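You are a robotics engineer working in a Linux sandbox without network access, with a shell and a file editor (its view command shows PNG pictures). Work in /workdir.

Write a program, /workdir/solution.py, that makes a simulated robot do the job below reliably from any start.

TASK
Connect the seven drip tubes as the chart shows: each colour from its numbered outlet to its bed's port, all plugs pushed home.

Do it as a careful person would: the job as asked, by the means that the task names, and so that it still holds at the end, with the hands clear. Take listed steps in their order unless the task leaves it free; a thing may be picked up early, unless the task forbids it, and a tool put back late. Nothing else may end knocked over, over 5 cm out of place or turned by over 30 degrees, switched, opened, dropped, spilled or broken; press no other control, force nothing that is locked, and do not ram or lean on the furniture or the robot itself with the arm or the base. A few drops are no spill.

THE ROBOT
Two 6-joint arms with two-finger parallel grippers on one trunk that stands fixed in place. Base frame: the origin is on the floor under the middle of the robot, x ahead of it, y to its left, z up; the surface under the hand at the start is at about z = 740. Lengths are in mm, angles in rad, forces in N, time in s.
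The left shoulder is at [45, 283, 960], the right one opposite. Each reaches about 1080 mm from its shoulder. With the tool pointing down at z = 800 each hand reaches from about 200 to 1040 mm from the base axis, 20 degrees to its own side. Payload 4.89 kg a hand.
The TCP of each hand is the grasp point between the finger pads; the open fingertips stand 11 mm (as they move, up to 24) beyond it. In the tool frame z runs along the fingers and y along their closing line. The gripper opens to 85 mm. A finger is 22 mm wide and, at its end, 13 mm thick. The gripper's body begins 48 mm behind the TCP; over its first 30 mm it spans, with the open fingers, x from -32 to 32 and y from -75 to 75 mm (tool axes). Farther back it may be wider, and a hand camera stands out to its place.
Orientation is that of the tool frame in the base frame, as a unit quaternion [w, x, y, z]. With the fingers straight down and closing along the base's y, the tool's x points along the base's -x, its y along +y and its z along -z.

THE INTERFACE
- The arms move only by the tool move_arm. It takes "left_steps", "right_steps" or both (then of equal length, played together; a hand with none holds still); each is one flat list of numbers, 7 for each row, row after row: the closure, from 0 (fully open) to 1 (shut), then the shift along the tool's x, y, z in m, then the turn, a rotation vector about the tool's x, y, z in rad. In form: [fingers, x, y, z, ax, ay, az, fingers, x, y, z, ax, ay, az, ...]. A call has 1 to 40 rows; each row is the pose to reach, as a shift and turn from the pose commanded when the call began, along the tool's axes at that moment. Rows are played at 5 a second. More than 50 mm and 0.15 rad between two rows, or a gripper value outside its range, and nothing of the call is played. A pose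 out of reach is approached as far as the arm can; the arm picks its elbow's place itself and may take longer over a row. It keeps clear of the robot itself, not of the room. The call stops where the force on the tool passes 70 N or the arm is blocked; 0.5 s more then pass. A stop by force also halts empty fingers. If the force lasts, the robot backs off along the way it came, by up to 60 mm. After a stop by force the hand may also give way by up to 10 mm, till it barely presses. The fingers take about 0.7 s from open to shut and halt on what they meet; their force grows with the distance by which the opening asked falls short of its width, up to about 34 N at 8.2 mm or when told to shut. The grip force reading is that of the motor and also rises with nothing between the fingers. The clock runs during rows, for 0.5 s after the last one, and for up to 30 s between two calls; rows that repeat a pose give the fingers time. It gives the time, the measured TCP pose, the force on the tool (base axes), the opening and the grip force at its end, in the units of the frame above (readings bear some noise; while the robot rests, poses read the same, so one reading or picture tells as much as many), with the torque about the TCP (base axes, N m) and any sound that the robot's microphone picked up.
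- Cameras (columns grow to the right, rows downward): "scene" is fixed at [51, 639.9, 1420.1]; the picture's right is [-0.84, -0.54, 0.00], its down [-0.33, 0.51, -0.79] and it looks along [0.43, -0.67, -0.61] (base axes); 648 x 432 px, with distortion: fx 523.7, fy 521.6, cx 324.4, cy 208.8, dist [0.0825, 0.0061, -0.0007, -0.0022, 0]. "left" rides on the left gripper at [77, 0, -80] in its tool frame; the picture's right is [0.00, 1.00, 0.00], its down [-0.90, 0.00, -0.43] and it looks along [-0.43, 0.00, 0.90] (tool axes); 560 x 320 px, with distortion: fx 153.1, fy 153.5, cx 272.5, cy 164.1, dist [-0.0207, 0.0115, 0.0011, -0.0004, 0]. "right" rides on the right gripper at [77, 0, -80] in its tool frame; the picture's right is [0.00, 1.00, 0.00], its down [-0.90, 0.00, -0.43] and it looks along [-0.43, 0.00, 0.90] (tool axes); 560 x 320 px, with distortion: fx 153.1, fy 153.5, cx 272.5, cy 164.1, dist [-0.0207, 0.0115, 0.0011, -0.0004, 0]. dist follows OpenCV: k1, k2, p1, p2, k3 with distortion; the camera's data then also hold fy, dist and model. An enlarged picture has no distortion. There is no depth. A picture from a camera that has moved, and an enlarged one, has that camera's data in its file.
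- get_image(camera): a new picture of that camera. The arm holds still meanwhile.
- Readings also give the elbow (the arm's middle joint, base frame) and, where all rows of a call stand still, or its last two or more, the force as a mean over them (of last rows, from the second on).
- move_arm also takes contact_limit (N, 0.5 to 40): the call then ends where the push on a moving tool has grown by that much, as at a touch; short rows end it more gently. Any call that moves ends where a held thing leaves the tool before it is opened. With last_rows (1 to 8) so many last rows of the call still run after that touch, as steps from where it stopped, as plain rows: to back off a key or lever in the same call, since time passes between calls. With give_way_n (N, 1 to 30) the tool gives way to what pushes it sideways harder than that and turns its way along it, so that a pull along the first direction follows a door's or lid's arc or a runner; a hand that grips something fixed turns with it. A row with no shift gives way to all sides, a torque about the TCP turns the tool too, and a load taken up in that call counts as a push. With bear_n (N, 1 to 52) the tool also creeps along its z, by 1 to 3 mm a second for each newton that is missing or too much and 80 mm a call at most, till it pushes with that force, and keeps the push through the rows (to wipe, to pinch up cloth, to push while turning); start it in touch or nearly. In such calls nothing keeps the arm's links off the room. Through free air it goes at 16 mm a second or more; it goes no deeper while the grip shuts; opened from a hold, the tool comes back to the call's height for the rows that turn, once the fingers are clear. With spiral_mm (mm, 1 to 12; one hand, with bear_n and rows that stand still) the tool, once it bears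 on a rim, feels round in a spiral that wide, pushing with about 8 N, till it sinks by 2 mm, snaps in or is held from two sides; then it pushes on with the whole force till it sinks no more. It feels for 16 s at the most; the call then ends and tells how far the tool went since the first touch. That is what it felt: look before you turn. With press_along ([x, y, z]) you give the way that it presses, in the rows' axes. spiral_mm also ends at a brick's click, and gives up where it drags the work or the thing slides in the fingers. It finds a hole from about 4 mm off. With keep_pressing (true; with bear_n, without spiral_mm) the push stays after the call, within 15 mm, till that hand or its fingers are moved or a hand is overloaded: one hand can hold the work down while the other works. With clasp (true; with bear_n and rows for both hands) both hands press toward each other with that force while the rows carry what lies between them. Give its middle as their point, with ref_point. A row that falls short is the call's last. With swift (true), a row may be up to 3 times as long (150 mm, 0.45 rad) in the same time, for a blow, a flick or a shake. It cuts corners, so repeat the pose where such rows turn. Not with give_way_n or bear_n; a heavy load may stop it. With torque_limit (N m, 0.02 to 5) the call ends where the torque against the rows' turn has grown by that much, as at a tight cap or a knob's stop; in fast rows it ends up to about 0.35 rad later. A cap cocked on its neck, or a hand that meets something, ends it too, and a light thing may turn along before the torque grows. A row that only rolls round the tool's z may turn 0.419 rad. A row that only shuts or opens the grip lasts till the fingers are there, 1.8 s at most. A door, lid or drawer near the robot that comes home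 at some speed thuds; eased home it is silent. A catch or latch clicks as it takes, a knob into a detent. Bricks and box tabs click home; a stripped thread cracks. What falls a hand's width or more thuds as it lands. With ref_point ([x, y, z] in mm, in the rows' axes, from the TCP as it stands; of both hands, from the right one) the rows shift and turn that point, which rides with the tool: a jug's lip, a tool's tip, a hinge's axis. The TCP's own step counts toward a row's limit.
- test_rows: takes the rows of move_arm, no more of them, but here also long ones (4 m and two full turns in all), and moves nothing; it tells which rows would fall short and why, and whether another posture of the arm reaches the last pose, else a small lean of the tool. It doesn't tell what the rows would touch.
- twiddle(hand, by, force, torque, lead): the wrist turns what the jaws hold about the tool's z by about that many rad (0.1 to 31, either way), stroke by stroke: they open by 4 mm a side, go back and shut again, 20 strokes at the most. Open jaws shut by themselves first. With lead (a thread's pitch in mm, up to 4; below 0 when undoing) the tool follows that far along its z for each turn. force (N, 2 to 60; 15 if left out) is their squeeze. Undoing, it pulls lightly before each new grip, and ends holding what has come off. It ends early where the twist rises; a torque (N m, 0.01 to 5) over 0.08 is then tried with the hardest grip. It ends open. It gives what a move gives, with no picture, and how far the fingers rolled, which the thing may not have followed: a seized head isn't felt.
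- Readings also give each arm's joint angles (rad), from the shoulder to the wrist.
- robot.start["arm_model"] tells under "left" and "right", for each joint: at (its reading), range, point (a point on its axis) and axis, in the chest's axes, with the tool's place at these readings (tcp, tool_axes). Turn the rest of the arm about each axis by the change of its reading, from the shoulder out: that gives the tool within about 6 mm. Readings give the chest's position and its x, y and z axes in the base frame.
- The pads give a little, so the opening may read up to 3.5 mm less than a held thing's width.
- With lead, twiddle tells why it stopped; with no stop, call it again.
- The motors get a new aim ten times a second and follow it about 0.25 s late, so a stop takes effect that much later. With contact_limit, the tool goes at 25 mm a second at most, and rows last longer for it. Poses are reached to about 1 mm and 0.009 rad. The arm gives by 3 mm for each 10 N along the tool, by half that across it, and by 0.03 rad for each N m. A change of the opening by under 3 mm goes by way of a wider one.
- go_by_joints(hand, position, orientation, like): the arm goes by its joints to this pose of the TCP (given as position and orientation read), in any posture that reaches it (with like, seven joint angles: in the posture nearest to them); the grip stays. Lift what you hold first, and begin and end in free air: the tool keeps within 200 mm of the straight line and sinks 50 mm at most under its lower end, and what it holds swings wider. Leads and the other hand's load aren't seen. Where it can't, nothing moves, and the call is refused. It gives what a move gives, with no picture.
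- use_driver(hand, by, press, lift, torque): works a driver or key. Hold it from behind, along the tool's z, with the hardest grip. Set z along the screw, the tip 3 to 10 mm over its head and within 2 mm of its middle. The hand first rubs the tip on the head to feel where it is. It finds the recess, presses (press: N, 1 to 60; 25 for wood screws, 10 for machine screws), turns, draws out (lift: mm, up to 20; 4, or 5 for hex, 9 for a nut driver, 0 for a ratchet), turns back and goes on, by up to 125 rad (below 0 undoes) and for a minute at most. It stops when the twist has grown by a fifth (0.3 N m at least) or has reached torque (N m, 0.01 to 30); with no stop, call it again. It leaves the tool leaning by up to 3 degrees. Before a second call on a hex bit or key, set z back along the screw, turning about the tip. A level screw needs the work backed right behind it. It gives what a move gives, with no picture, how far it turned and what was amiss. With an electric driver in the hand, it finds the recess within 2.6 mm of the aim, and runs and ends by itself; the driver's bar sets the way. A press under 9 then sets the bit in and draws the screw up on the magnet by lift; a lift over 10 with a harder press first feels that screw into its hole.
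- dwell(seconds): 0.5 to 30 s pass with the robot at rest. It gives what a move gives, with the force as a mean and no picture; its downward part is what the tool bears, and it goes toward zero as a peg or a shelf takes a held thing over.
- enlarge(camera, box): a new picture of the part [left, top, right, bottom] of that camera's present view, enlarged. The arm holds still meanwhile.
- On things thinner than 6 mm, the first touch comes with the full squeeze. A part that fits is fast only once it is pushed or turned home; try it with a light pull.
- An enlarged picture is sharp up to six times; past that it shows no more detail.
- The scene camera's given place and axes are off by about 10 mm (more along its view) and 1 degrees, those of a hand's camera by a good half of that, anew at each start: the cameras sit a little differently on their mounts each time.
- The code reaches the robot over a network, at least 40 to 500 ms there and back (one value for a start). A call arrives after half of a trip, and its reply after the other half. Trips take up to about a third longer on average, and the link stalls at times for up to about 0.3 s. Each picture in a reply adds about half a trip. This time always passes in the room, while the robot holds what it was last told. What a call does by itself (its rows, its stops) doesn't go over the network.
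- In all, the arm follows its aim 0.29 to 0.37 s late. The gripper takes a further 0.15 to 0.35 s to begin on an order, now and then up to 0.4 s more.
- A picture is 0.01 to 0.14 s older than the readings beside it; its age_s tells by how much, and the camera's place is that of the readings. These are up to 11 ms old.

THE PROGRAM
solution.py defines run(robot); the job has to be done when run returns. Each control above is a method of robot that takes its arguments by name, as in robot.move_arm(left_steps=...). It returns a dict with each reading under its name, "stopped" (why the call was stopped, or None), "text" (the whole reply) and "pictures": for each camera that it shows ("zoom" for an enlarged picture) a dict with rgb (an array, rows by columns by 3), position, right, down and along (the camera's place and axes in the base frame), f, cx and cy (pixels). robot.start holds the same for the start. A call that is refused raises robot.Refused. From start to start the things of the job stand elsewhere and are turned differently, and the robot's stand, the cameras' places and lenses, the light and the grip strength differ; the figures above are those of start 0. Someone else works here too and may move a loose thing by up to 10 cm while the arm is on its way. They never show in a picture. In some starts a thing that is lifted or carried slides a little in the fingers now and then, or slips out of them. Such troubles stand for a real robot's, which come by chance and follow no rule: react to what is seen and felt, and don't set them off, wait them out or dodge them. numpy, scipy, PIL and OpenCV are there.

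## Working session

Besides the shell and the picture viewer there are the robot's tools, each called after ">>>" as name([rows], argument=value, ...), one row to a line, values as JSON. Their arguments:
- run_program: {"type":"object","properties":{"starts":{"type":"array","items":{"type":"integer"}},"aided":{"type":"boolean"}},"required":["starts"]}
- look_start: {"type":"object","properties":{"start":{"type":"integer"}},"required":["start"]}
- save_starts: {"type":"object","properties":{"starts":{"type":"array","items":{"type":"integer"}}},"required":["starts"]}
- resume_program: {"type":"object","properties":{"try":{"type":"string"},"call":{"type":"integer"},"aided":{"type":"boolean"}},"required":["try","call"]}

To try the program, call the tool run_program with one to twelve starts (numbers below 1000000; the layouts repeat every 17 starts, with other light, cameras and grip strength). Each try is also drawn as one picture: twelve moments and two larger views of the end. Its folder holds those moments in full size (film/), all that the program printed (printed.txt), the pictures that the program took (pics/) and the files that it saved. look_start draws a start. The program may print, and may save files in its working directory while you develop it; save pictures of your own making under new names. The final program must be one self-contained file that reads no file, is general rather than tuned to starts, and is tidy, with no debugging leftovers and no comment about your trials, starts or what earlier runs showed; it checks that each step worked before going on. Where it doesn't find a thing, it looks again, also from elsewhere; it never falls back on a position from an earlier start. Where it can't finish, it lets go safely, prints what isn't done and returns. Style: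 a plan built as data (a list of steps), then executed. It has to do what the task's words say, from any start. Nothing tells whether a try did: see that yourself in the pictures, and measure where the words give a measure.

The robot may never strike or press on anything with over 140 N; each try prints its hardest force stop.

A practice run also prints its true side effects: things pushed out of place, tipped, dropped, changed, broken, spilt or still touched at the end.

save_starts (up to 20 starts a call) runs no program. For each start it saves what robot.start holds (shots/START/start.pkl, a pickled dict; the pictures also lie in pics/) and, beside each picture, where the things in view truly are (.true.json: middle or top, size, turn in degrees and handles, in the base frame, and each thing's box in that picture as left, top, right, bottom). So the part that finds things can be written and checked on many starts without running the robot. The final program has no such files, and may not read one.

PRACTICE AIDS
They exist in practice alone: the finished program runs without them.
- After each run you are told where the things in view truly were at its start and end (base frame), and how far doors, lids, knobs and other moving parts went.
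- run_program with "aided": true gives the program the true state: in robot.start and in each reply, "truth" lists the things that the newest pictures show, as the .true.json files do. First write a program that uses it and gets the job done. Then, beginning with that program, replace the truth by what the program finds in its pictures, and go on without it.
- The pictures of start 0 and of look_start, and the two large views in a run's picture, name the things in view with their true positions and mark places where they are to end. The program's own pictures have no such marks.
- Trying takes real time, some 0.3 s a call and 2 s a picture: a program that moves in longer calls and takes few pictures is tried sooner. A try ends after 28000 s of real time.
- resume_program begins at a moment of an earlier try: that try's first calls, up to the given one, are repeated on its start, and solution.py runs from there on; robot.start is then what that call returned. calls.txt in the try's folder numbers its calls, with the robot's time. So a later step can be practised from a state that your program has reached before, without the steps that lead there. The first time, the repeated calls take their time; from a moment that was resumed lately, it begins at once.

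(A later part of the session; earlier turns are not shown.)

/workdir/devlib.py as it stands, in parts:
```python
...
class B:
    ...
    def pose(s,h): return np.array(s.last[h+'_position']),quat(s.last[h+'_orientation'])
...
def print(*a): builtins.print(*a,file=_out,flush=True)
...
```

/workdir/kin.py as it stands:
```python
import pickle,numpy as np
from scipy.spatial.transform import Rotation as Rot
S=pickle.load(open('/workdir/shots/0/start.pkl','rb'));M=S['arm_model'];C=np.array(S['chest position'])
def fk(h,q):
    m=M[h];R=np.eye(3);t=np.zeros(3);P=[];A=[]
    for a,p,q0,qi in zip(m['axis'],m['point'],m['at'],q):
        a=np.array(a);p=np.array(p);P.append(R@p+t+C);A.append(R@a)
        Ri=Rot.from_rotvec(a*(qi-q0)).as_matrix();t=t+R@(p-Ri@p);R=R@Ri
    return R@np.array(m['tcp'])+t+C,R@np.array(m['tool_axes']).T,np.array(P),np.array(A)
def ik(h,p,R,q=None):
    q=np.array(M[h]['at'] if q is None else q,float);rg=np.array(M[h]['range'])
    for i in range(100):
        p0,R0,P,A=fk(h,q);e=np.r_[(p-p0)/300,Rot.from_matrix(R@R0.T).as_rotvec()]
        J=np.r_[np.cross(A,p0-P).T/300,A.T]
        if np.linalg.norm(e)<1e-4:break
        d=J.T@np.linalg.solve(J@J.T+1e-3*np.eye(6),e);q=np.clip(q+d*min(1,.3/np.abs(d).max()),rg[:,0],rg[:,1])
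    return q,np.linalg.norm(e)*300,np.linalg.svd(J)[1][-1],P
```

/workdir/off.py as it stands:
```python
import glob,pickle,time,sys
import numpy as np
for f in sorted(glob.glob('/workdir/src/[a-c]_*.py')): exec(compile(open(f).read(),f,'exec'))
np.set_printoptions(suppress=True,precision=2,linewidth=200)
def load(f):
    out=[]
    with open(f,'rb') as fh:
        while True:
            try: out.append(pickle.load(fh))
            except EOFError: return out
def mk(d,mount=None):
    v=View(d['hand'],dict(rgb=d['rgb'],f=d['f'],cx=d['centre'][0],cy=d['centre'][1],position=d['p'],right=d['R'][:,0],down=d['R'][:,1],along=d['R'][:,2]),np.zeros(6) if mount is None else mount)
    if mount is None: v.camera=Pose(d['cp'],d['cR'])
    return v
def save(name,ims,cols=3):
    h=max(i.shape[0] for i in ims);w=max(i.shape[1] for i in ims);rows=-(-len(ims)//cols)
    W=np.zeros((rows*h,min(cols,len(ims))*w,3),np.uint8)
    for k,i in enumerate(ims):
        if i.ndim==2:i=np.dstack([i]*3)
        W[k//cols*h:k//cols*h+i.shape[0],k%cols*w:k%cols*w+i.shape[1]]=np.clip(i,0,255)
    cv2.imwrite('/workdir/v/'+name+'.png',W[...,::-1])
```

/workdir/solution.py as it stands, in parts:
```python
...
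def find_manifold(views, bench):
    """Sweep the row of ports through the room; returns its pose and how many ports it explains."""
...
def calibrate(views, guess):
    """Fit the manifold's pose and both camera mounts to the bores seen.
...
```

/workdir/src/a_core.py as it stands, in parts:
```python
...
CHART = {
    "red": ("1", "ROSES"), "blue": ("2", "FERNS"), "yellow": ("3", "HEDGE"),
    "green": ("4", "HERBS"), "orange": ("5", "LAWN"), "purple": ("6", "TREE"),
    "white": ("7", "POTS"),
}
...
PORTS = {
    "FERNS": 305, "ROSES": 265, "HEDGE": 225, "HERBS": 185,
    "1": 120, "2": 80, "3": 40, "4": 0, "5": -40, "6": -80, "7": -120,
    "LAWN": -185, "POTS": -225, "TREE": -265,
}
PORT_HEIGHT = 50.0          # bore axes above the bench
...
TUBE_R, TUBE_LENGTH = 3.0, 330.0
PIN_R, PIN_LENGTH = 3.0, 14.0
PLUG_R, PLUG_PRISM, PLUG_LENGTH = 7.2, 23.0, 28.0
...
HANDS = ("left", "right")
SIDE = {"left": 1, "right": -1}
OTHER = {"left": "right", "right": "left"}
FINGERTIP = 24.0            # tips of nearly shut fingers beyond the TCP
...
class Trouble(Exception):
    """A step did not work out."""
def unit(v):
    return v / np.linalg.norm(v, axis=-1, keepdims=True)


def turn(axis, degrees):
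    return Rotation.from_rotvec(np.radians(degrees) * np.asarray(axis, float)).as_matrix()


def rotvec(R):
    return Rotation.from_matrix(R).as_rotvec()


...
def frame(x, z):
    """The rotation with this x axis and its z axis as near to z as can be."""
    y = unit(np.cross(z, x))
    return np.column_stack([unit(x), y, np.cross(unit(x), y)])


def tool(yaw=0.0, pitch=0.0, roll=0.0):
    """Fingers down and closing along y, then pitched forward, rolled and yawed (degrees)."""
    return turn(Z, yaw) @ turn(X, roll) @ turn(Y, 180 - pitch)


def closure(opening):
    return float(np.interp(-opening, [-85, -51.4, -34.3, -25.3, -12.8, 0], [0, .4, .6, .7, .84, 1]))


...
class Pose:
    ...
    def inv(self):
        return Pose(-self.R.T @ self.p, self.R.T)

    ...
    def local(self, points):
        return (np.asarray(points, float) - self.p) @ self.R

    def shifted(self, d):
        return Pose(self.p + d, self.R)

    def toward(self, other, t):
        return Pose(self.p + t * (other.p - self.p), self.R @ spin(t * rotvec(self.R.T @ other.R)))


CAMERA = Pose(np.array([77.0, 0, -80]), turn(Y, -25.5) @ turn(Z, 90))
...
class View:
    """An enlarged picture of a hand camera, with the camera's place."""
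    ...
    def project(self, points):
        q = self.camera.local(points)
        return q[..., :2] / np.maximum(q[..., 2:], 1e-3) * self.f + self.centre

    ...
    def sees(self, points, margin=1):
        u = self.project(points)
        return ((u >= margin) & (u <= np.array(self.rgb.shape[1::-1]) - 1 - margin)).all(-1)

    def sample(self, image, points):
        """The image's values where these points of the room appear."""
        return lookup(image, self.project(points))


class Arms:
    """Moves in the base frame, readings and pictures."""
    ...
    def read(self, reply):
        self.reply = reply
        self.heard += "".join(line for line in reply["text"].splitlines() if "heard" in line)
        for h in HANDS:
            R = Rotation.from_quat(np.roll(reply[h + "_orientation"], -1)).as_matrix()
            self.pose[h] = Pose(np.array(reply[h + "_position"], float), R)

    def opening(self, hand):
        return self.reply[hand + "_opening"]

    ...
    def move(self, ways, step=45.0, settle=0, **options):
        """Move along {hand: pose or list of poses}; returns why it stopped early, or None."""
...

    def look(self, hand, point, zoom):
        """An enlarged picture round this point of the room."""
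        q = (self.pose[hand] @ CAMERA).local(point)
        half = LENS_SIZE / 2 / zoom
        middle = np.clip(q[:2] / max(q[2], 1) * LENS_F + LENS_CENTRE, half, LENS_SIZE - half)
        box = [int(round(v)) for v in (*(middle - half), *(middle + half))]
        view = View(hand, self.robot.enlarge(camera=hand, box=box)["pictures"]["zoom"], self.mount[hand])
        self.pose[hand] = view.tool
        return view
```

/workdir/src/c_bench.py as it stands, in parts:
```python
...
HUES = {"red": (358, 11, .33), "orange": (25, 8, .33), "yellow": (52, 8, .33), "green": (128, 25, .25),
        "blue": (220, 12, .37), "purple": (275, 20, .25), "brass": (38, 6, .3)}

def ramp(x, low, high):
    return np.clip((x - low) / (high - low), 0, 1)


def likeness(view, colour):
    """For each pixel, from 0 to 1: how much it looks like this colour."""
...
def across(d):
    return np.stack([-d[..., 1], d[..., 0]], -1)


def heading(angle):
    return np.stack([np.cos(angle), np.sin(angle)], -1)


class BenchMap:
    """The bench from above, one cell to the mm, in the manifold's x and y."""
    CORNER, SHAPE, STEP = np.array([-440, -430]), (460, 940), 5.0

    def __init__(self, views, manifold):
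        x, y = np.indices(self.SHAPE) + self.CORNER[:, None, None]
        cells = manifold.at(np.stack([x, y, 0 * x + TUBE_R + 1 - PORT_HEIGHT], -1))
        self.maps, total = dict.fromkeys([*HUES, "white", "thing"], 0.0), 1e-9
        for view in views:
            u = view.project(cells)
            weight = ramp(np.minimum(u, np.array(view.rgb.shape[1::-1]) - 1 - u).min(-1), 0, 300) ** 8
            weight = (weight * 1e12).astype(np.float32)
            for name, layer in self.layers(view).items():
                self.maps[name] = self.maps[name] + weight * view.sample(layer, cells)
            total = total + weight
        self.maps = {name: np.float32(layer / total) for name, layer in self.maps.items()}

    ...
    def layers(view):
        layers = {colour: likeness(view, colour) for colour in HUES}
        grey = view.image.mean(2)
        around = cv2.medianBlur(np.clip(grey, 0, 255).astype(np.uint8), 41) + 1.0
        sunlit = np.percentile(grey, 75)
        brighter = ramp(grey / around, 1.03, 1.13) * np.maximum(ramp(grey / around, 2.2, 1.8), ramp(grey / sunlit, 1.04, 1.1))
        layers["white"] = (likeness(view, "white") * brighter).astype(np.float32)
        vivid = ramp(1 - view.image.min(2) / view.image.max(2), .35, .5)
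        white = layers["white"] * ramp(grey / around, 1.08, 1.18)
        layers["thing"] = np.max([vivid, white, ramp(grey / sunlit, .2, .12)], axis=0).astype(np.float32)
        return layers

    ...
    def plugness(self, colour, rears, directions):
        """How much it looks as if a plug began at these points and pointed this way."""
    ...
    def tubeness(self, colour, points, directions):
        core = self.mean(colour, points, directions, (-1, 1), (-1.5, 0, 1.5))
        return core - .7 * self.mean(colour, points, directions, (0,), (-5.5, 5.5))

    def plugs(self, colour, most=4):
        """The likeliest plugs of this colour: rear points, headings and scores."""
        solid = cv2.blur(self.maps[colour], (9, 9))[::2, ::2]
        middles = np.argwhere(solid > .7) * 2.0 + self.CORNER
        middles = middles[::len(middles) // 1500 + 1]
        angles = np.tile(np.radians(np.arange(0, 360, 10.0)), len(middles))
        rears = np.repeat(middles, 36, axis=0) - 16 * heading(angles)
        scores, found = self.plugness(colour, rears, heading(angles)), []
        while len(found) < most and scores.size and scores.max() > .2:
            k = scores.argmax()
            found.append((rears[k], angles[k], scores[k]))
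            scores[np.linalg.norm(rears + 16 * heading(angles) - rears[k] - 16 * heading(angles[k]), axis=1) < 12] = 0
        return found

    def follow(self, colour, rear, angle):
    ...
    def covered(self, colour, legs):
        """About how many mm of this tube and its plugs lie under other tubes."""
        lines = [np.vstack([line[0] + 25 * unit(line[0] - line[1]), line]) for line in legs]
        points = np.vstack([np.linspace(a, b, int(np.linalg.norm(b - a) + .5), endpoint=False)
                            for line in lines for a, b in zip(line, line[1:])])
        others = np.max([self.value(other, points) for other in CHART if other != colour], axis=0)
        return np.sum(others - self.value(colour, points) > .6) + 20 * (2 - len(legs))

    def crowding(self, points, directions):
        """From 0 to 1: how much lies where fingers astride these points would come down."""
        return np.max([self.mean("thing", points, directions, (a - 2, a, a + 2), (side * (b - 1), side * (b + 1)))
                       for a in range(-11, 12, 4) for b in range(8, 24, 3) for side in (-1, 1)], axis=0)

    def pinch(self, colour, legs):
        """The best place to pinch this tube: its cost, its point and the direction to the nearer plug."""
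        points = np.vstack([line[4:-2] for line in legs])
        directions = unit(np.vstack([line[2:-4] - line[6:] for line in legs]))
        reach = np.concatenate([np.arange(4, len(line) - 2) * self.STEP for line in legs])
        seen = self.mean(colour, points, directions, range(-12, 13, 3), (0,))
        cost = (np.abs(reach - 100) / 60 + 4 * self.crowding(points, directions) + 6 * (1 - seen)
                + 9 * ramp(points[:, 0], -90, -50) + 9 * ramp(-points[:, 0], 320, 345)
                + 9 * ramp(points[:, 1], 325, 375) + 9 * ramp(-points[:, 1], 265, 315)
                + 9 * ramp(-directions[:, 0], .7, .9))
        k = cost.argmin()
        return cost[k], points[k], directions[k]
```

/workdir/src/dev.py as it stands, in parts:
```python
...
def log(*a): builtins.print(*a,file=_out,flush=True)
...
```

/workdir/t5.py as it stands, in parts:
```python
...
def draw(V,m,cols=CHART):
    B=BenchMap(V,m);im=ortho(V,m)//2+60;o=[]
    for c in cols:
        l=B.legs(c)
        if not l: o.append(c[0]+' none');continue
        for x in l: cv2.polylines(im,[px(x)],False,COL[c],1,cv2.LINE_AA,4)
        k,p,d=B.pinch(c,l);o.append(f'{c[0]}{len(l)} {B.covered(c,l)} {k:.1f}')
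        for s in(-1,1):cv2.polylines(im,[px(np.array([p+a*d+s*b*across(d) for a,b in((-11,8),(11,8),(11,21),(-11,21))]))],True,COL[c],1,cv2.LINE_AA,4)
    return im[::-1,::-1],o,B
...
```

View /workdir/v/a.png

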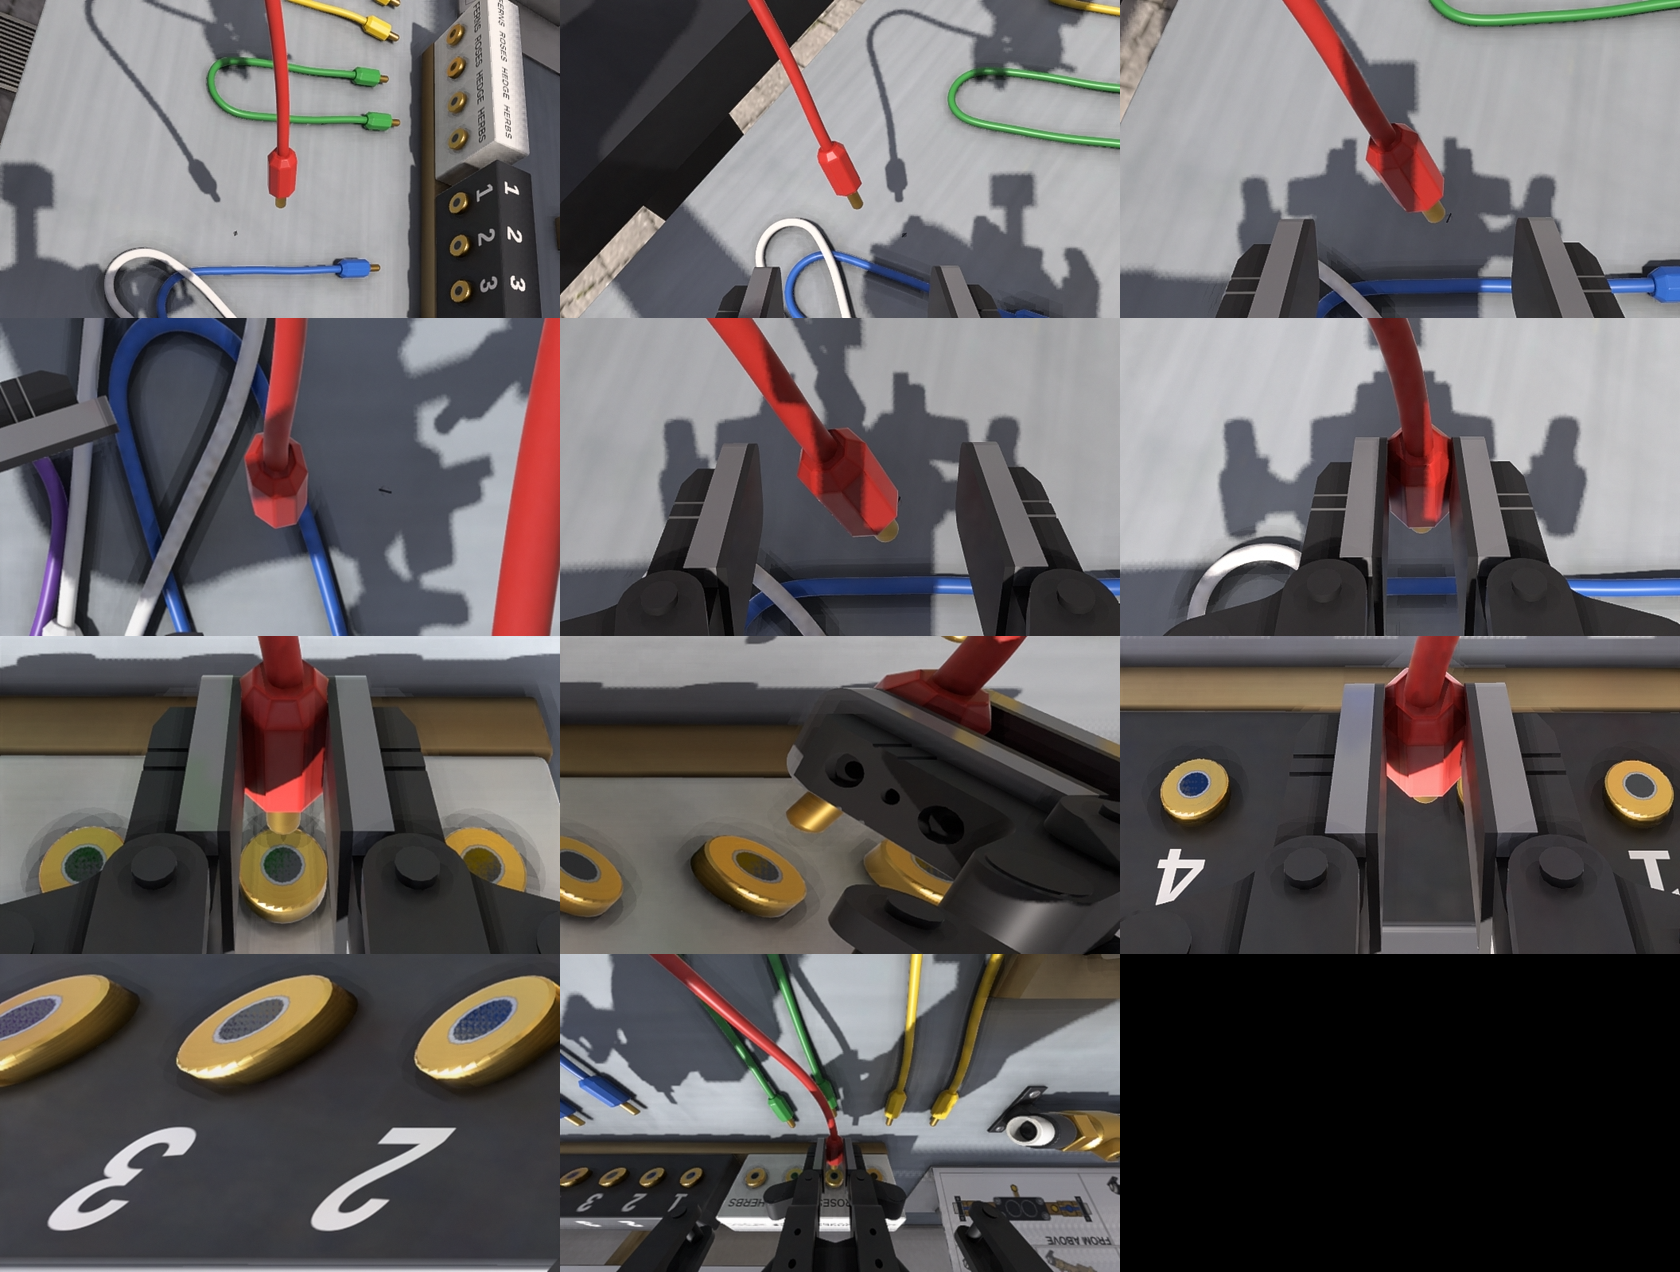

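```bash
cd /workdir && cat > src/d_plug.py <<'E'


# ---------------------------------------------------------------- seeing a plug
def even_directions(n):
    z, angle = (np.arange(n) + .5) * 2 / n - 1, np.arange(n) * np.pi * (3 - 5 ** .5)
    return np.c_[np.sqrt(1 - z * z)[:, None] * heading(angle), z]


class PlugFit:
    """Fits a plug's outline to pictures. A plug is given by its shoulder, where the pin begins, and its axis."""
    # points of the outline: place along the axis, radius, angle from the side round the forward rim
    OUTLINE = np.array([(x, PLUG_R + .3, 0) for x in (-21, -16, -11, -6, -2)]
                       + [(0, PLUG_R + .3, .5), (0, PLUG_R + .3, .9), (-35, TUBE_R, 0), (-40, TUBE_R, 0)]
                       + [(x, PIN_R, 0) for x in (2, 4.5, 7, 9.5, 12)]
                       + [(PIN_LENGTH, PIN_R, .7), (PIN_LENGTH, PIN_R, 1.3)])

    def __init__(self, views, colour):
        self.views, self.layers = views, []
        self.random = np.random.default_rng(0)
        for view in views:
            logs = np.log(cv2.GaussianBlur(view.image, (0, 0), .7) + 15)
            shades = logs - .6 * logs.mean(2, keepdims=True)
            self.layers.append(np.dstack([shades, likeness(view, colour), likeness(view, "pin")]).astype(np.float32))

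    def outline(self, view, shoulders, axes, margin):
        """The outline's points for this view, widened by the margin: [plug, side, point, xyz]."""
        x, radius, angle = self.OUTLINE.T
        sight = unit(shoulders - view.camera.p)
        aside = unit(np.cross(axes, sight))
        slant = (axes * sight).sum(-1, keepdims=True)
        hidden = np.clip(PLUG_R * slant / np.sqrt(1.001 - slant ** 2), 0, PIN_LENGTH - 1)
        x = np.where(x > 0, hidden + x * (1 - hidden / PIN_LENGTH), x)
        forward = (radius * np.abs(slant) + margin) * np.sin(angle)
        middle = shoulders[:, None] + x[..., None] * axes[:, None] + forward[..., None] * np.cross(sight, aside)[:, None]
        width = ((radius + margin) * np.cos(angle))[:, None] * aside[:, None]
        return np.stack([middle + width, middle - width], 1)

    def matches(self, shoulders, axes, margin):
        """From 0 to 1, how well each outline point lies on an edge of the right colour: [view, plug, point]."""
        out = []
        for view, layers in zip(self.views, self.layers):
            inner, outer = (view.sample(layers, self.outline(view, shoulders, axes, m)) for m in (-margin, margin))
            contrast = np.linalg.norm(inner[..., :3] - outer[..., :3], axis=-1)
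            colour = np.where(self.OUTLINE[:, 0] > 0, inner[..., 4], inner[..., 3])
            out.append((colour * contrast / (contrast + .15)).mean(1) * view.sees(shoulders)[:, None])
        return np.array(out)

    def refine(self, shoulder, axis, prior=lambda shoulders, axes: 0, reach=3.0):
        """The best fit near this one, and its score."""
        mean, spread = np.r_[shoulder, 20 * axis], np.eye(6) * reach ** 2
        for margin in np.geomspace(2, .5, 14):
            tried = self.random.multivariate_normal(mean, spread + np.eye(6) * (.12 * margin) ** 2, 500)
            shoulders, axes = tried[:, :3], unit(tried[:, 3:])
            scores = self.matches(shoulders, axes, margin).mean((0, 2)) + prior(shoulders, axes)
            best = np.c_[shoulders, 20 * axes][np.argsort(-scores)[:40]]
            mean, spread = best.mean(0), 1.3 * np.cov(best.T)
        shoulder, axis = mean[:3], unit(mean[3:])
        return shoulder, axis, self.matches(shoulder[None], axis[None], 1).mean()

    def search(self, points):
        """The likeliest plugs with their pin at one of these points, best first."""
        pinness = 1
        for view, layers in zip(self.views, self.layers):
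            scale = view.f / view.camera.local(points.mean(0))[2]
            body, pin, broad = (cv2.GaussianBlur(layers[..., k], (0, 0), mm * scale) for k, mm in ((3, 3), (4, 1.5), (4, 8)))
            beside = cv2.dilate(body, np.ones((int(30 * scale),) * 2))
            pinness = pinness * view.sample(np.maximum(pin - .7 * broad, 0) * beside, points) * view.sees(points)
        pins = points[peaks(points, pinness, 5, 80)]
        axes = np.tile(even_directions(200), (len(pins), 1))
        shoulders = np.repeat(pins, 200, axis=0) - 8 * axes
        scores = self.matches(shoulders, axes, 2.2).mean(2).prod(0)
        found = [self.refine(shoulders[k], axes[k]) for k in peaks(shoulders, scores, 12, 5)]
        return sorted(found, key=lambda plug: -plug[2])
E
python - <<'E'
s=open('/workdir/src/c_bench.py').read()
s=s.replace('"brass": (38, 6, .3)}','"brass": (38, 6, .3), "pin": (38, 12, .24)}')
s=s.replace('''class BenchMap:''','''def peaks(points, scores, apart, most):
    """The indices of the best points that lie at least this far apart."""
    order, chosen = np.argsort(-scores)[:20000], []
    while len(order) and len(chosen) < most:
        chosen.append(order[0])
        order = order[np.linalg.norm(points[order] - points[order[0]], axis=1) > apart]
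    return chosen


class BenchMap:''')
s=s.replace('''        scores, found = self.plugness(colour, rears, heading(angles)), []
        while len(found) < most and scores.size and scores.max() > .2:
            k = scores.argmax()
            found.append((rears[k], angles[k], scores[k]))
            scores[np.linalg.norm(rears + 16 * heading(angles) - rears[k] - 16 * heading(angles[k]), axis=1) < 12] = 0
        return found
''','''        scores = self.plugness(colour, rears, heading(angles))
        best = peaks(rears + 16 * heading(angles), scores, 14, most)
        return [(rears[k], angles[k], scores[k]) for k in best if scores[k] > .2]
''')
s=s.replace('''dict.fromkeys([*HUES, "white", "thing"], 0.0)''','''dict.fromkeys([*CHART, "brass", "thing"], 0.0)''')
s=s.replace('''for colour in HUES}
        grey''','''for colour in [*CHART, "brass"]}
        grey''')
s=s.replace('''(likeness(view, "white") * brighter)''','''(layers["white"] * brighter)''')
open('/workdir/src/c_bench.py','w').write(s)
s=open('/workdir/off.py').read()
s=s.replace('[a-c]_','[a-e]_')+'''
def overlay(F,plugs,crop=None):
    ims=[]
    for v in F.views:
        k=2;im=cv2.resize(np.ascontiguousarray(v.rgb),None,fx=k,fy=k,interpolation=cv2.INTER_CUBIC)
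        for i,(s,a,_) in enumerate(plugs):
            for u in v.project(F.outline(v,s[None],a[None],0)).reshape(-1,2):cv2.circle(im,tuple(np.int32(((u+.5)*k-.5)*16)),20,[(0,255,255),(255,0,255)][i>0],-1,cv2.LINE_AA,4)
        if crop:
            c=v.project(plugs[0][0]-5*plugs[0][1])*k;im=cv2.getRectSubPix(im,(crop,crop),tuple(np.clip(c,0,[1119,635])))
        else: im=cv2.resize(im,None,fx=.5,fy=.5,interpolation=cv2.INTER_AREA)
        ims.append(im)
    return ims
'''
open('/workdir/off.py','w').write(s)
E
python - <<'E'
import os;os.chdir('/workdir')
from off import *
L=pickle.load(open('/workdir/runs/010_start0/log.pkl','rb'))
V=[View(e['hand'],e,np.zeros(6)) for e in L[:2]]
t=time.time();F=PlugFit(V,'red')
P=np.array([351,9,850])+np.stack(np.meshgrid(*[np.arange(-90,90,3.)]*3),-1).reshape(-1,3)
R=F.search(P);print(time.time()-t)
for s,a,c in R:print(s-7*a,a,c)
print(L[0]['truth'][1])
save('a',overlay(F,R[:1],400),2)
E
```

```text
2.394791841506958
[355.87   9.2  850.17] [ 0.43 -0.18 -0.88] 0.7765571
[347.84  13.96 837.06] [ 0.87 -0.44 -0.21] 0.45375142
[362.99   2.19 852.82] [ 0.07  0.17 -0.98] 0.41396528
[364.47  22.25 830.47] [-0.07 -0.96  0.28] 0.3831035
[370.47  16.94 818.05] [-0.32 -0.56  0.76] 0.28156143
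{'name': 'red plug', 'centre': [352.0, 12.0, 850.0], 'size': [14.0, 14.0, 41.0], 'yaw': -164.0, 'tilt': 27, 'foot_top_z': [827.0, 872.0]}
```

View /workdir/v/a.png

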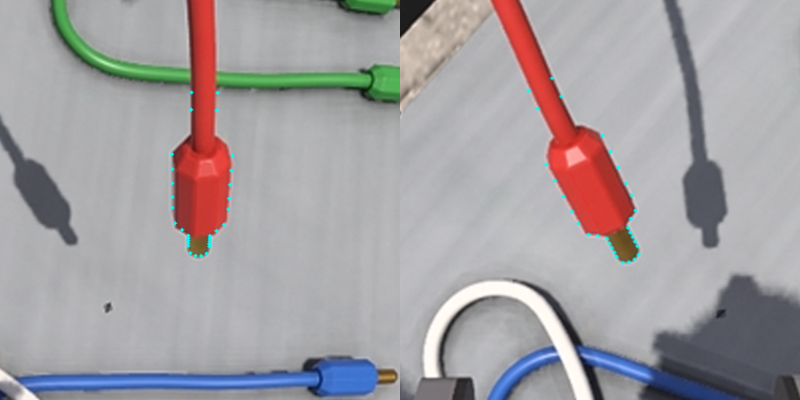

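```bash
cd /workdir && cat > t9.py <<'E'
from off import *
import kin
def holding(p): R=tool(0,p);return Pose(-18*X-15*R[:,2],R)
def viewp(t,h,az,yaw,dip=27,pit=-55):
    c=t+240*np.r_[np.cos(np.radians(dip))*heading(np.radians(SIDE[h]*az)),np.sin(np.radians(dip))]
    return Pose(c,tool(SIDE[h]*yaw,pit)@CAMERA.R)@CAMERA.inv()
for fx in (540,690,890):
  for h in ('right',):
    s=SIDE[h];t=np.array([fx-190,0,940.])
    for name,lean in (('g1',turn(Z,-s*20)@turn(Y,90-22)@X),('g2',turn(Z,s*(24-35))@turn(Y,90-27)@X),('g3',turn(Z,s*(90))@turn(Y,90-20)@X),('g4',turn(Z,-s*(90))@turn(Y,90-20)@X)):
        g=Pose(t,frame(lean,turn(Z,s*70)@X))@holding(22)
        W=[Pose(np.array([fx-170,s*330,1100.]),tool()),viewp(t,h,112,85),viewp(t,h,68,68),g.shifted(-60*g.R[:,2]),g,Pose(np.array([fx-170,s*60,1150.]),tool(s*35,22))]
        q=None;o=[]
        for a,b in zip(W,W[1:]):
            sv=[];dq=0;E=0
            for k in np.linspace(0,1,12):
                P=a.toward(b,k);q2,e,v,J=kin.ik(h,P.p,P.R,q);sv.append(v);E=max(E,e)
                if q is not None:dq=max(dq,np.abs(q2-q).max())
                q=q2
            o.append(f'{E:.0f}/{min(sv):.2f}/{dq:.2f}')
        print(fx,name,o)
E
python t9.py
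```

```text
540 g1 ['0/0.24/0.12', '0/0.24/0.10', '0/0.21/0.04', '0/0.16/0.06', '0/0.16/0.15']
540 g2 ['0/0.24/0.12', '0/0.24/0.10', '0/0.19/0.07', '0/0.17/0.06', '0/0.17/0.15']
540 g3 ['0/0.24/0.12', '0/0.24/0.10', '0/0.37/0.06', '0/0.34/0.02', '0/0.34/0.11']
540 g4 ['0/0.24/0.12', '0/0.24/0.10', '0/0.27/0.11', '0/0.17/0.01', '0/0.17/0.44']
690 g1 ['0/0.33/0.12', '0/0.33/0.06', '0/0.22/0.03', '0/0.19/0.04', '0/0.19/0.15']
690 g2 ['0/0.33/0.12', '0/0.33/0.06', '0/0.22/0.06', '0/0.20/0.04', '0/0.20/0.14']
690 g3 ['0/0.33/0.12', '0/0.33/0.06', '0/0.38/0.04', '0/0.36/0.02', '0/0.36/0.11']
690 g4 ['0/0.33/0.12', '0/0.33/0.06', '0/0.25/0.12', '0/0.18/0.01', '0/0.18/0.43']
890 g1 ['0/0.33/0.15', '0/0.30/0.10', '0/0.22/0.05', '0/0.20/0.02', '0/0.20/0.14']
890 g2 ['0/0.33/0.15', '0/0.30/0.10', '0/0.23/0.06', '0/0.22/0.02', '0/0.22/0.14']
890 g3 ['0/0.33/0.15', '0/0.30/0.10', '0/0.30/0.03', '0/0.30/0.02', '0/0.31/0.10']
890 g4 ['0/0.33/0.15', '0/0.30/0.10', '0/0.20/0.14', '0/0.17/0.01', '0/0.17/0.46']
```

```bash
cd /workdir && cat > src/e_job.py <<'E'


# ---------------------------------------------------------------- doing the job
def holding(pitch):
    """The tool's pose in the frame of a plug that it holds, leaning forward by this much."""
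    R = tool(0, pitch)
    return Pose(-18 * X - 15 * R[:, 2], R)


def bearing(azimuth, elevation):
    return turn(Z, azimuth) @ turn(Y, -elevation) @ X


def camera_at(point, R):
    """The tool pose with this orientation that puts the hand's camera at this point."""
    return Pose(point, R @ CAMERA.R) @ CAMERA.inv()


def aimed(point, azimuth, dip, twist, distance):
    """The tool pose from which the hand's camera looks straight at this point."""
    R = tool(azimuth, 64.5 - dip) @ CAMERA.R @ turn(Z, twist)
    return Pose(point - distance * R[:, 2], R) @ CAMERA.inv()


class Job:
    HOLD = holding(22)

    def __init__(self, robot):
        self.arms = Arms(robot)
        self.manifold = None
        self.colour = None                  # the tube being worked on
        self.reach = 100.0                  # how far from its nearer plug it is pinched
        self.seated = set()                 # ports with their plug home
        self.setbacks = dict.fromkeys(CHART, 0)
        self.shunned = []                   # places where a pinch has failed

    # ------------------------------------------------------------ state and places
    def holds(self, hand):
        """What the hand holds, going by its opening: "tube", "plug" or None."""
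        width = self.arms.opening(hand) if self.arms.grip[hand] == 1 else 0
        return "tube" if 3.5 < width < 7.5 else "plug" if 12.5 < width < 17 else None

    def hand_with(self, thing):
        hands = [h for h in HANDS if self.holds(h) == thing]
        if not hands:
            raise Trouble(f"the {self.colour} {thing} is no longer in the hand")
        return hands[0]

    def open_tubes(self):
        return [colour for colour, ports in CHART.items() if not self.seated.issuperset(ports)]

    def place(self, x, y, height, R):
        """A pose given in the manifold's x and y, and by its height above the bench."""
        return self.manifold @ Pose(np.array([x, y, height - PORT_HEIGHT], float), R)

    def port(self, name, hand):
        """The pose of a plug that is home in this port, rolled so that the hand leans outward."""
        return self.place(0, PORTS[name], PORT_HEIGHT, turn(X, -12 * SIDE[hand]))

    @property
    def middle(self):
        """The y on the manifold where the hands meet."""
        return np.clip(-self.manifold.p[1], -100, 150)

    def rest(self, hand):
        return self.place(-170, self.middle + 330 * SIDE[hand], 360, tool())

    def go(self, ways, **options):
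        stopped = self.arms.move(ways, **options)
        if stopped:
            raise Trouble(stopped)

    # ------------------------------------------------------------ steps
    def locate_manifold(self):
        arms = self.arms
        arms.grip = dict.fromkeys(HANDS, closure(16))
        for back, apart in ((340, 170), (300, 230), (420, 200)):
            self.go({h: Pose(np.array([back, apart * SIDE[h], 1030.0]), tool(0, 35)) for h in HANDS}, settle=1)
            guess, score = find_manifold([arms.look(h, [back + 300, 130 * SIDE[h], 790], 2.5) for h in HANDS], 740)
            if score < 9:
                continue
            aim, views = {"left": guess.at(190 * Y), "right": guess.at(-150 * Y)}, []
            for way in ((0, 25, 0, 240), (-35, 30, -25, 220), (-25, 35, 25, 220), (0, 35, 35, 210),
                        (0, 55, 0, 220), (0, 35, -35, 210), (25, 35, -25, 220), (35, 30, 25, 220)):
                self.go({h: aimed(aim[h], *way) for h in HANDS}, settle=3)
                views += [arms.look(h, aim[h], 2.6) for h in HANDS]
            manifold, mounts, agreeing = calibrate(views, guess)
            if min(agreeing.values()) >= 5:
                self.manifold, arms.mount = manifold, mounts
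                return
        raise Trouble("the manifold was not found")

    def survey(self, shift):
        """Map the bench from above; the shift changes the point of view and the shadows."""
        over = {"left": 235 + shift, "right": -145 + shift}
        self.arms.grip = dict.fromkeys(HANDS, closure(16))
        eyes = {h: self.place(-215, over[h], 450, tool(0, -10)) for h in HANDS}
        self.go({h: camera_at(eyes[h].p, eyes[h].R) for h in HANDS}, settle=2)
        views = [self.arms.look(h, self.manifold.at([x, over[h], -PORT_HEIGHT]), 3.3) for h in HANDS for x in (-90, -320)]
        return BenchMap(views, self.manifold)

    def choose_pinch(self):
        """The loose tube that lies most free, and where to pinch it."""
        for shift in (0, 90, -90):
            bench, choices = self.survey(shift), []
            for colour in self.open_tubes():
                legs = bench.legs(colour)
                if legs:
                    cost, point, direction, reach = bench.pinch(colour, legs, self.shunned)
                    nearest = max(line[0, 0] for line in legs)
                    cost += min(bench.covered(colour, legs), 30) / 4 + 2 * self.setbacks[colour] - nearest / 150
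                    choices.append((cost, colour, point, direction, reach))
            if choices:
                return min(choices)[1:]
        raise Trouble("no loose tube was found")

    def pick_up_tube(self):
        arms = self.arms
        self.colour, point, direction, self.reach = self.choose_pinch()
        hand = "left" if point[1] > self.middle else "right"

        def above(height):
            return self.place(*point, FINGERTIP + height, tool(np.degrees(np.arctan2(direction[1], direction[0]))))

        self.go({hand: above(75), OTHER[hand]: self.rest(OTHER[hand])}, settle=2)
        close_up = BenchMap([arms.look(hand, above(-FINGERTIP).at(15 * X), 2.2)], self.manifold)
        point, direction = close_up.recentre(self.colour, point, direction)
        self.shunned.append(point)
        self.go({hand: above(60)})
        arms.move({hand: above(10)}, step=5, contact_limit=5)
        if self.manifold.local(arms.pose[hand].p)[2] < FINGERTIP + 14 - PORT_HEIGHT:
            arms.move({hand: above(-1)}, step=2, contact_limit=4)
            arms.fingers(hand, 0)
        if self.holds(hand) != "tube":
            raise Trouble(f"the fingers missed the {self.colour} tube")
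        lifted = self.place(np.clip(point[0], -250, -190), point[1], 250, above(0).R)
        if arms.move({hand: [above(80), lifted]}, step=5, contact_limit=12):
            self.put_down(hand)
            raise Trouble(f"the {self.colour} tube did not come up")
        self.shunned.pop()

    def put_down(self, hand):
        """Lay what the hand holds on the bench, and let go."""
        x, y, _ = self.manifold.local(self.arms.pose[hand].p)
        self.arms.move({hand: self.place(-210, np.clip(y, -200, 250), 60, tool())}, step=20)
        self.arms.fingers(hand, 30)

    def take_plug(self):
        """One hand lets the tube dangle; the other takes the lowest plug."""
        arms = self.arms
        pinched = "tube" in map(self.holds, HANDS)
        giver = self.hand_with("tube" if pinched else "plug")
        taker = OTHER[giver]
        side = SIDE[taker]
        if pinched:
            shown = self.place(-215, self.middle, min(510 - self.reach, 460), tool(-20 * side))
        else:
            shown = self.place(-170, self.middle - 60 * side, 410, tool(-35 * side, 22))
        target = self.place(-195, self.middle, 200, np.eye(3))
        eyes = [camera_at(target.at(240 * bearing(side * azimuth, dip)), target.R @ tool(side * yaw, -55))
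                for azimuth, dip, yaw in ((112, 27, 85), (68, 27, 68), (90, 12, 80), (90, 42, 80))]
        arms.grip[taker] = closure(40)
        self.go({taker: self.rest(taker)})
        self.go({giver: shown, taker: eyes[0]})
        arms.wait(2)
        views = []
        for eye in eyes:
            self.go({taker: eye}, settle=2)
            views.append(arms.look(taker, target.at(15 * Z), 3.0))
            if len(views) >= 2:
                box = np.mgrid[-90:91:3, -75:76:3, -95:96:3].reshape(3, -1).T
                plugs = [plug for plug in PlugFit(views, self.colour).search(target.at(box)) if plug[2] > .45]
                if plugs:
                    break
        else:
            self.put_down(giver)
            raise Trouble(f"no {self.colour} plug was seen dangling")
        shoulder, axis, _ = min(plugs, key=lambda plug: plug[0][2] - 300 * plug[2])
        grasp = Pose(shoulder, frame(axis, target.R @ bearing(70 * side, 0))) @ self.HOLD
        self.go({taker: grasp.shifted(-60 * grasp.R[:, 2])})
        self.go({taker: grasp}, step=12, settle=1)
        arms.fingers(taker, 0)
        if self.holds(taker) != "plug":
            arms.fingers(taker, 40)
            self.go({taker: grasp.shifted(-80 * grasp.R[:, 2])})
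            raise Trouble(f"the fingers missed the {self.colour} plug")
        if pinched:
            arms.fingers(giver, 30)
            self.go({giver: shown.shifted(40 * Z)})
        else:
            self.go({h: self.place(-180, self.middle + 100 * SIDE[h], 260, tool(0, 22)) for h in HANDS})

    def inspect(self, hand, port):
        """Bring the plug before its port and measure, with the other hand's camera, how it lies in the fingers."""
        arms, other = self.arms, OTHER[hand]
        y = PORTS[port]
        plug = self.place(-75, y, 115, turn(Z, -20 * SIDE[hand]))
        beside = self.place(-75, y - 200 * SIDE[hand], 115, turn(Z, 20 * SIDE[hand]))
        self.go({hand: plug @ self.HOLD, other: beside @ self.HOLD}, step=35, settle=3)
        if self.holds(hand) != "plug":
            raise Trouble(f"the {self.colour} plug has slipped out")
        views = [arms.look(h, plug.at(-5 * X), 6) for h in (other, hand)]
        fingers = arms.pose[hand]

        def between_pads(shoulders, axes):
            return -.02 * (fingers.local(shoulders)[:, 1] ** 2 + (20 * axes @ fingers.R[:, 1]) ** 2)

        shoulder, axis, score = PlugFit(views, self.colour).refine(plug.p, plug.R[:, 0], between_pads)
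        return fingers.inv() @ Pose(shoulder, frame(axis, -fingers.R[:, 2]))

    def plug_in(self, end):
        arms = self.arms
        outlet, bed = CHART[self.colour]
        port = bed if end == "bed" else outlet
        hand = "left" if (PORTS[bed] > 0) == (end == "bed") else "right"
        home = self.port(port, hand) @ self.inspect(hand, port).inv()

        def at(depth, up=0):
            return home.shifted(self.manifold.R @ [depth - PIN_LENGTH, 0, up])

        self.go({hand: [at(-26, 65), at(-24)]}, step=15, settle=2)
        arms.look(hand, self.port(port, hand).p, 6)
        self.go({hand: at(-3)}, step=8, settle=2)
        arms.look(hand, self.port(port, hand).p, 6)
        self.go({hand: at(4)}, step=.7, contact_limit=8)
        arms.heard = ""
        arms.move({hand: at(PIN_LENGTH + 2)}, step=1.5, contact_limit=22)
        if "snap" not in arms.heard:
            raise Trouble(f"the {self.colour} plug did not snap into {port}")
        self.seated.add(port)
        arms.fingers(hand, 24)
        self.go({hand: [at(PIN_LENGTH - 3, 25), at(-30, 65)]}, step=15)

    def park(self):
        self.go({h: self.rest(h) for h in HANDS})
E
python - <<'E'
s=open('/workdir/src/c_bench.py').read()
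s=s.replace('''    def pinch(self, colour, legs):
        """The best place to pinch this tube: its cost, its point and the direction to the nearer plug."""''','''    def pinch(self, colour, legs, shunned):
        """The best place to pinch this tube: its cost, its point, and the direction and way to the nearer plug."""''')
s=s.replace('''        k = cost.argmin()
        return cost[k], points[k], directions[k]
''','''        for place in shunned:
            cost += 3 * ramp(np.linalg.norm(points - place, axis=1), 25, 10)
        k = cost.argmin()
        return cost[k], points[k], directions[k], reach[k]

    def recentre(self, colour, point, direction):
        """The point and direction of this colour's tube close to the expected ones."""
        along, aside, swing = np.mgrid[-8:9:4, -14:14.1:.5, -24:25:4].reshape(3, -1)
        points = point + np.outer(along, direction) + np.outer(aside, across(direction))
        directions = heading(np.arctan2(direction[1], direction[0]) + np.radians(swing))
        seen = np.mean([self.tubeness(colour, points + a * directions, directions) for a in range(-12, 13, 4)], axis=0)
        centred = self.mean(colour, points, directions, range(-12, 13, 4), (-2.5, 2.5))
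        k = np.argmax(seen + .3 * centred - .3 * self.crowding(points, directions) - (aside / 40) ** 2 - (along / 50) ** 2)
        if seen[k] < .4:
            raise Trouble(f"the {colour} tube is no longer where it was seen")
        return points[k], directions[k]
''')
open('/workdir/src/c_bench.py','w').write(s)
s=open('/workdir/src/a_core.py').read()
s=s.replace('''    def look(self''','''    def wait(self, seconds):
        self.read(self.robot.dwell(seconds=seconds))

    def look(self''')
open('/workdir/src/a_core.py','w').write(s)
s=open('/workdir/t5.py').read()
s=s.replace("k,p,d=B.pinch(c,l)","k,p,d,_=B.pinch(c,l,[])")
open('/workdir/t5.py','w').write(s)
E
cat > src/dev.py <<'E'

# ---- development aids
import pickle, builtins, time, traceback, functools
_out=open('out.txt','w')
np.set_printoptions(suppress=True,precision=1,linewidth=200)
def log(*a): builtins.print(*a,file=_out,flush=True)
CUR=dict(step='',job=None,calls=0,views=0)
def keep(tag,**k):
    with open('log.pkl','ab') as f: pickle.dump(dict(tag=tag,step=CUR['step'],call=CUR['calls'],colour=CUR['job'].colour if CUR['job'] else None,**k),f)
def vd(v): return dict(hand=v.hand,rgb=v.rgb,f=v.f,centre=v.centre,p=v.nominal.p,R=v.nominal.R,cp=v.camera.p,cR=v.camera.R)
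def ypr(R): return Rotation.from_matrix(R@tool().T).as_euler('ZXY',degrees=True)[[0,2,1]]*[1,-1,1]
def loc(p):
    j=CUR['job']; return p if j is None or j.manifold is None else j.manifold.local(p)
def wrap(cls,name,after,before=None):
    f=getattr(cls,name)
    @functools.wraps(f)
    def g(self,*a,**k):
        if before: before(self,*a,**k)
        r=f(self,*a,**k)
        if after: after(self,r,*a,**k)
        return r
    setattr(cls,name,g)
def _read(A,r,reply):
    CUR['calls']+=1
    CUR['heard']=CUR.get('heard','')+''.join(l for l in reply['text'].splitlines() if 'heard' in l)
wrap(Arms,'read',_read)
def _move(A,r,ways,**k):
    l=A.reply
    for h,w in ways.items():
        w=w[-1] if isinstance(w,list) else w
        log(f"  #{CUR['calls']-1} t={l['clock']} {h[0]}",loc(A.pose[h].p),'err',A.pose[h].p-w.p,round(np.degrees(np.linalg.norm(rotvec(A.pose[h].R.T@w.R))),1),'F',l[h+'_ft_force'],'op',l[h+'_opening'],(r or '')[:140],CUR.pop('heard',''))
    CUR['goal']={**CUR.get('goal',{}),**{h:(w[-1] if isinstance(w,list) else w) for h,w in ways.items()}}
wrap(Arms,'move',_move)
def _look(A,v,hand,point,zoom):
    CUR['calls']+=1;CUR['views']+=1;v.n=CUR['views']
    g=CUR.get('goal',{}).get(hand)
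    if g is not None and zoom>5: log(f"  view {v.n} {hand[0]} err",np.array2string(v.tool.p-g.p,precision=2),np.array2string(np.degrees(rotvec(v.tool.R@g.R.T)),precision=2))
    keep('view',n=v.n,v=vd(v),point=np.array(point),truth=A.reply.get('truth'))
wrap(Arms,'look',_look)
def _search(F,r,points):
    log('  search',[v.n for v in F.views],[(loc(s),np.round(a*100),round(float(c),2)) for s,a,c in r[:3]])
    keep('search',views=[v.n for v in F.views],r=r,lo=points.min(0),hi=points.max(0))
wrap(PlugFit,'search',_search)
def _pinch(j,r): log('  pinch',r)
wrap(Job,'choose_pinch',_pinch)
wrap(BenchMap,'recentre',lambda B,r,*a:log('  recentre',r[0]-a[1],r[1]*100))
def _inspect(j,r,hand,port):
    log('  inhand',hand,port,np.array2string((r.inv().p-j.HOLD.p),precision=2),ypr(r.inv().R));keep('inhand',hand=hand,port=port,p=r.p,R=r.R,views=[CUR['views']-1,CUR['views']])
wrap(Job,'inspect',_inspect)
def _begin(name):
    def b(j,*a):
        CUR['job']=j;CUR['step']=name;log(f"== {name} {a} {j.colour} call {CUR['calls']-1} cpu {time.process_time():.0f}")
        keep('state',state={k:((v.p,v.R) if isinstance(v,Pose) else v) for k,v in vars(j).items() if k!='arms'},mount=j.arms.mount,grip=dict(j.arms.grip))
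    return b
for _n in ('locate_manifold','pick_up_tube','take_plug','plug_in','unplug','check_plugs','park'):
    if hasattr(Job,_n): wrap(Job,_n,None,_begin(_n))
_ti=Trouble.__init__
def _t(self,*a): log('!! TROUBLE',*a);_ti(self,*a)
Trouble.__init__=_t
E
cat > e3.py <<'E'
def run(robot):
    j=Job(robot)
    try:
        j.locate_manifold()
        for i in range(2):
            j.pick_up_tube(); j.take_plug(); j.take_plug(); j.plug_in('bed'); j.plug_in('outlet')
        j.park()
    except Trouble as e: print(e)
E
cat src/[a-e]_*.py src/dev.py e3.py > solution.py; python -m pyflakes solution.py 2>/dev/null | head; python -c "import ast;ast.parse(open('/workdir/solution.py').read())"
```

```text
(no output)
```

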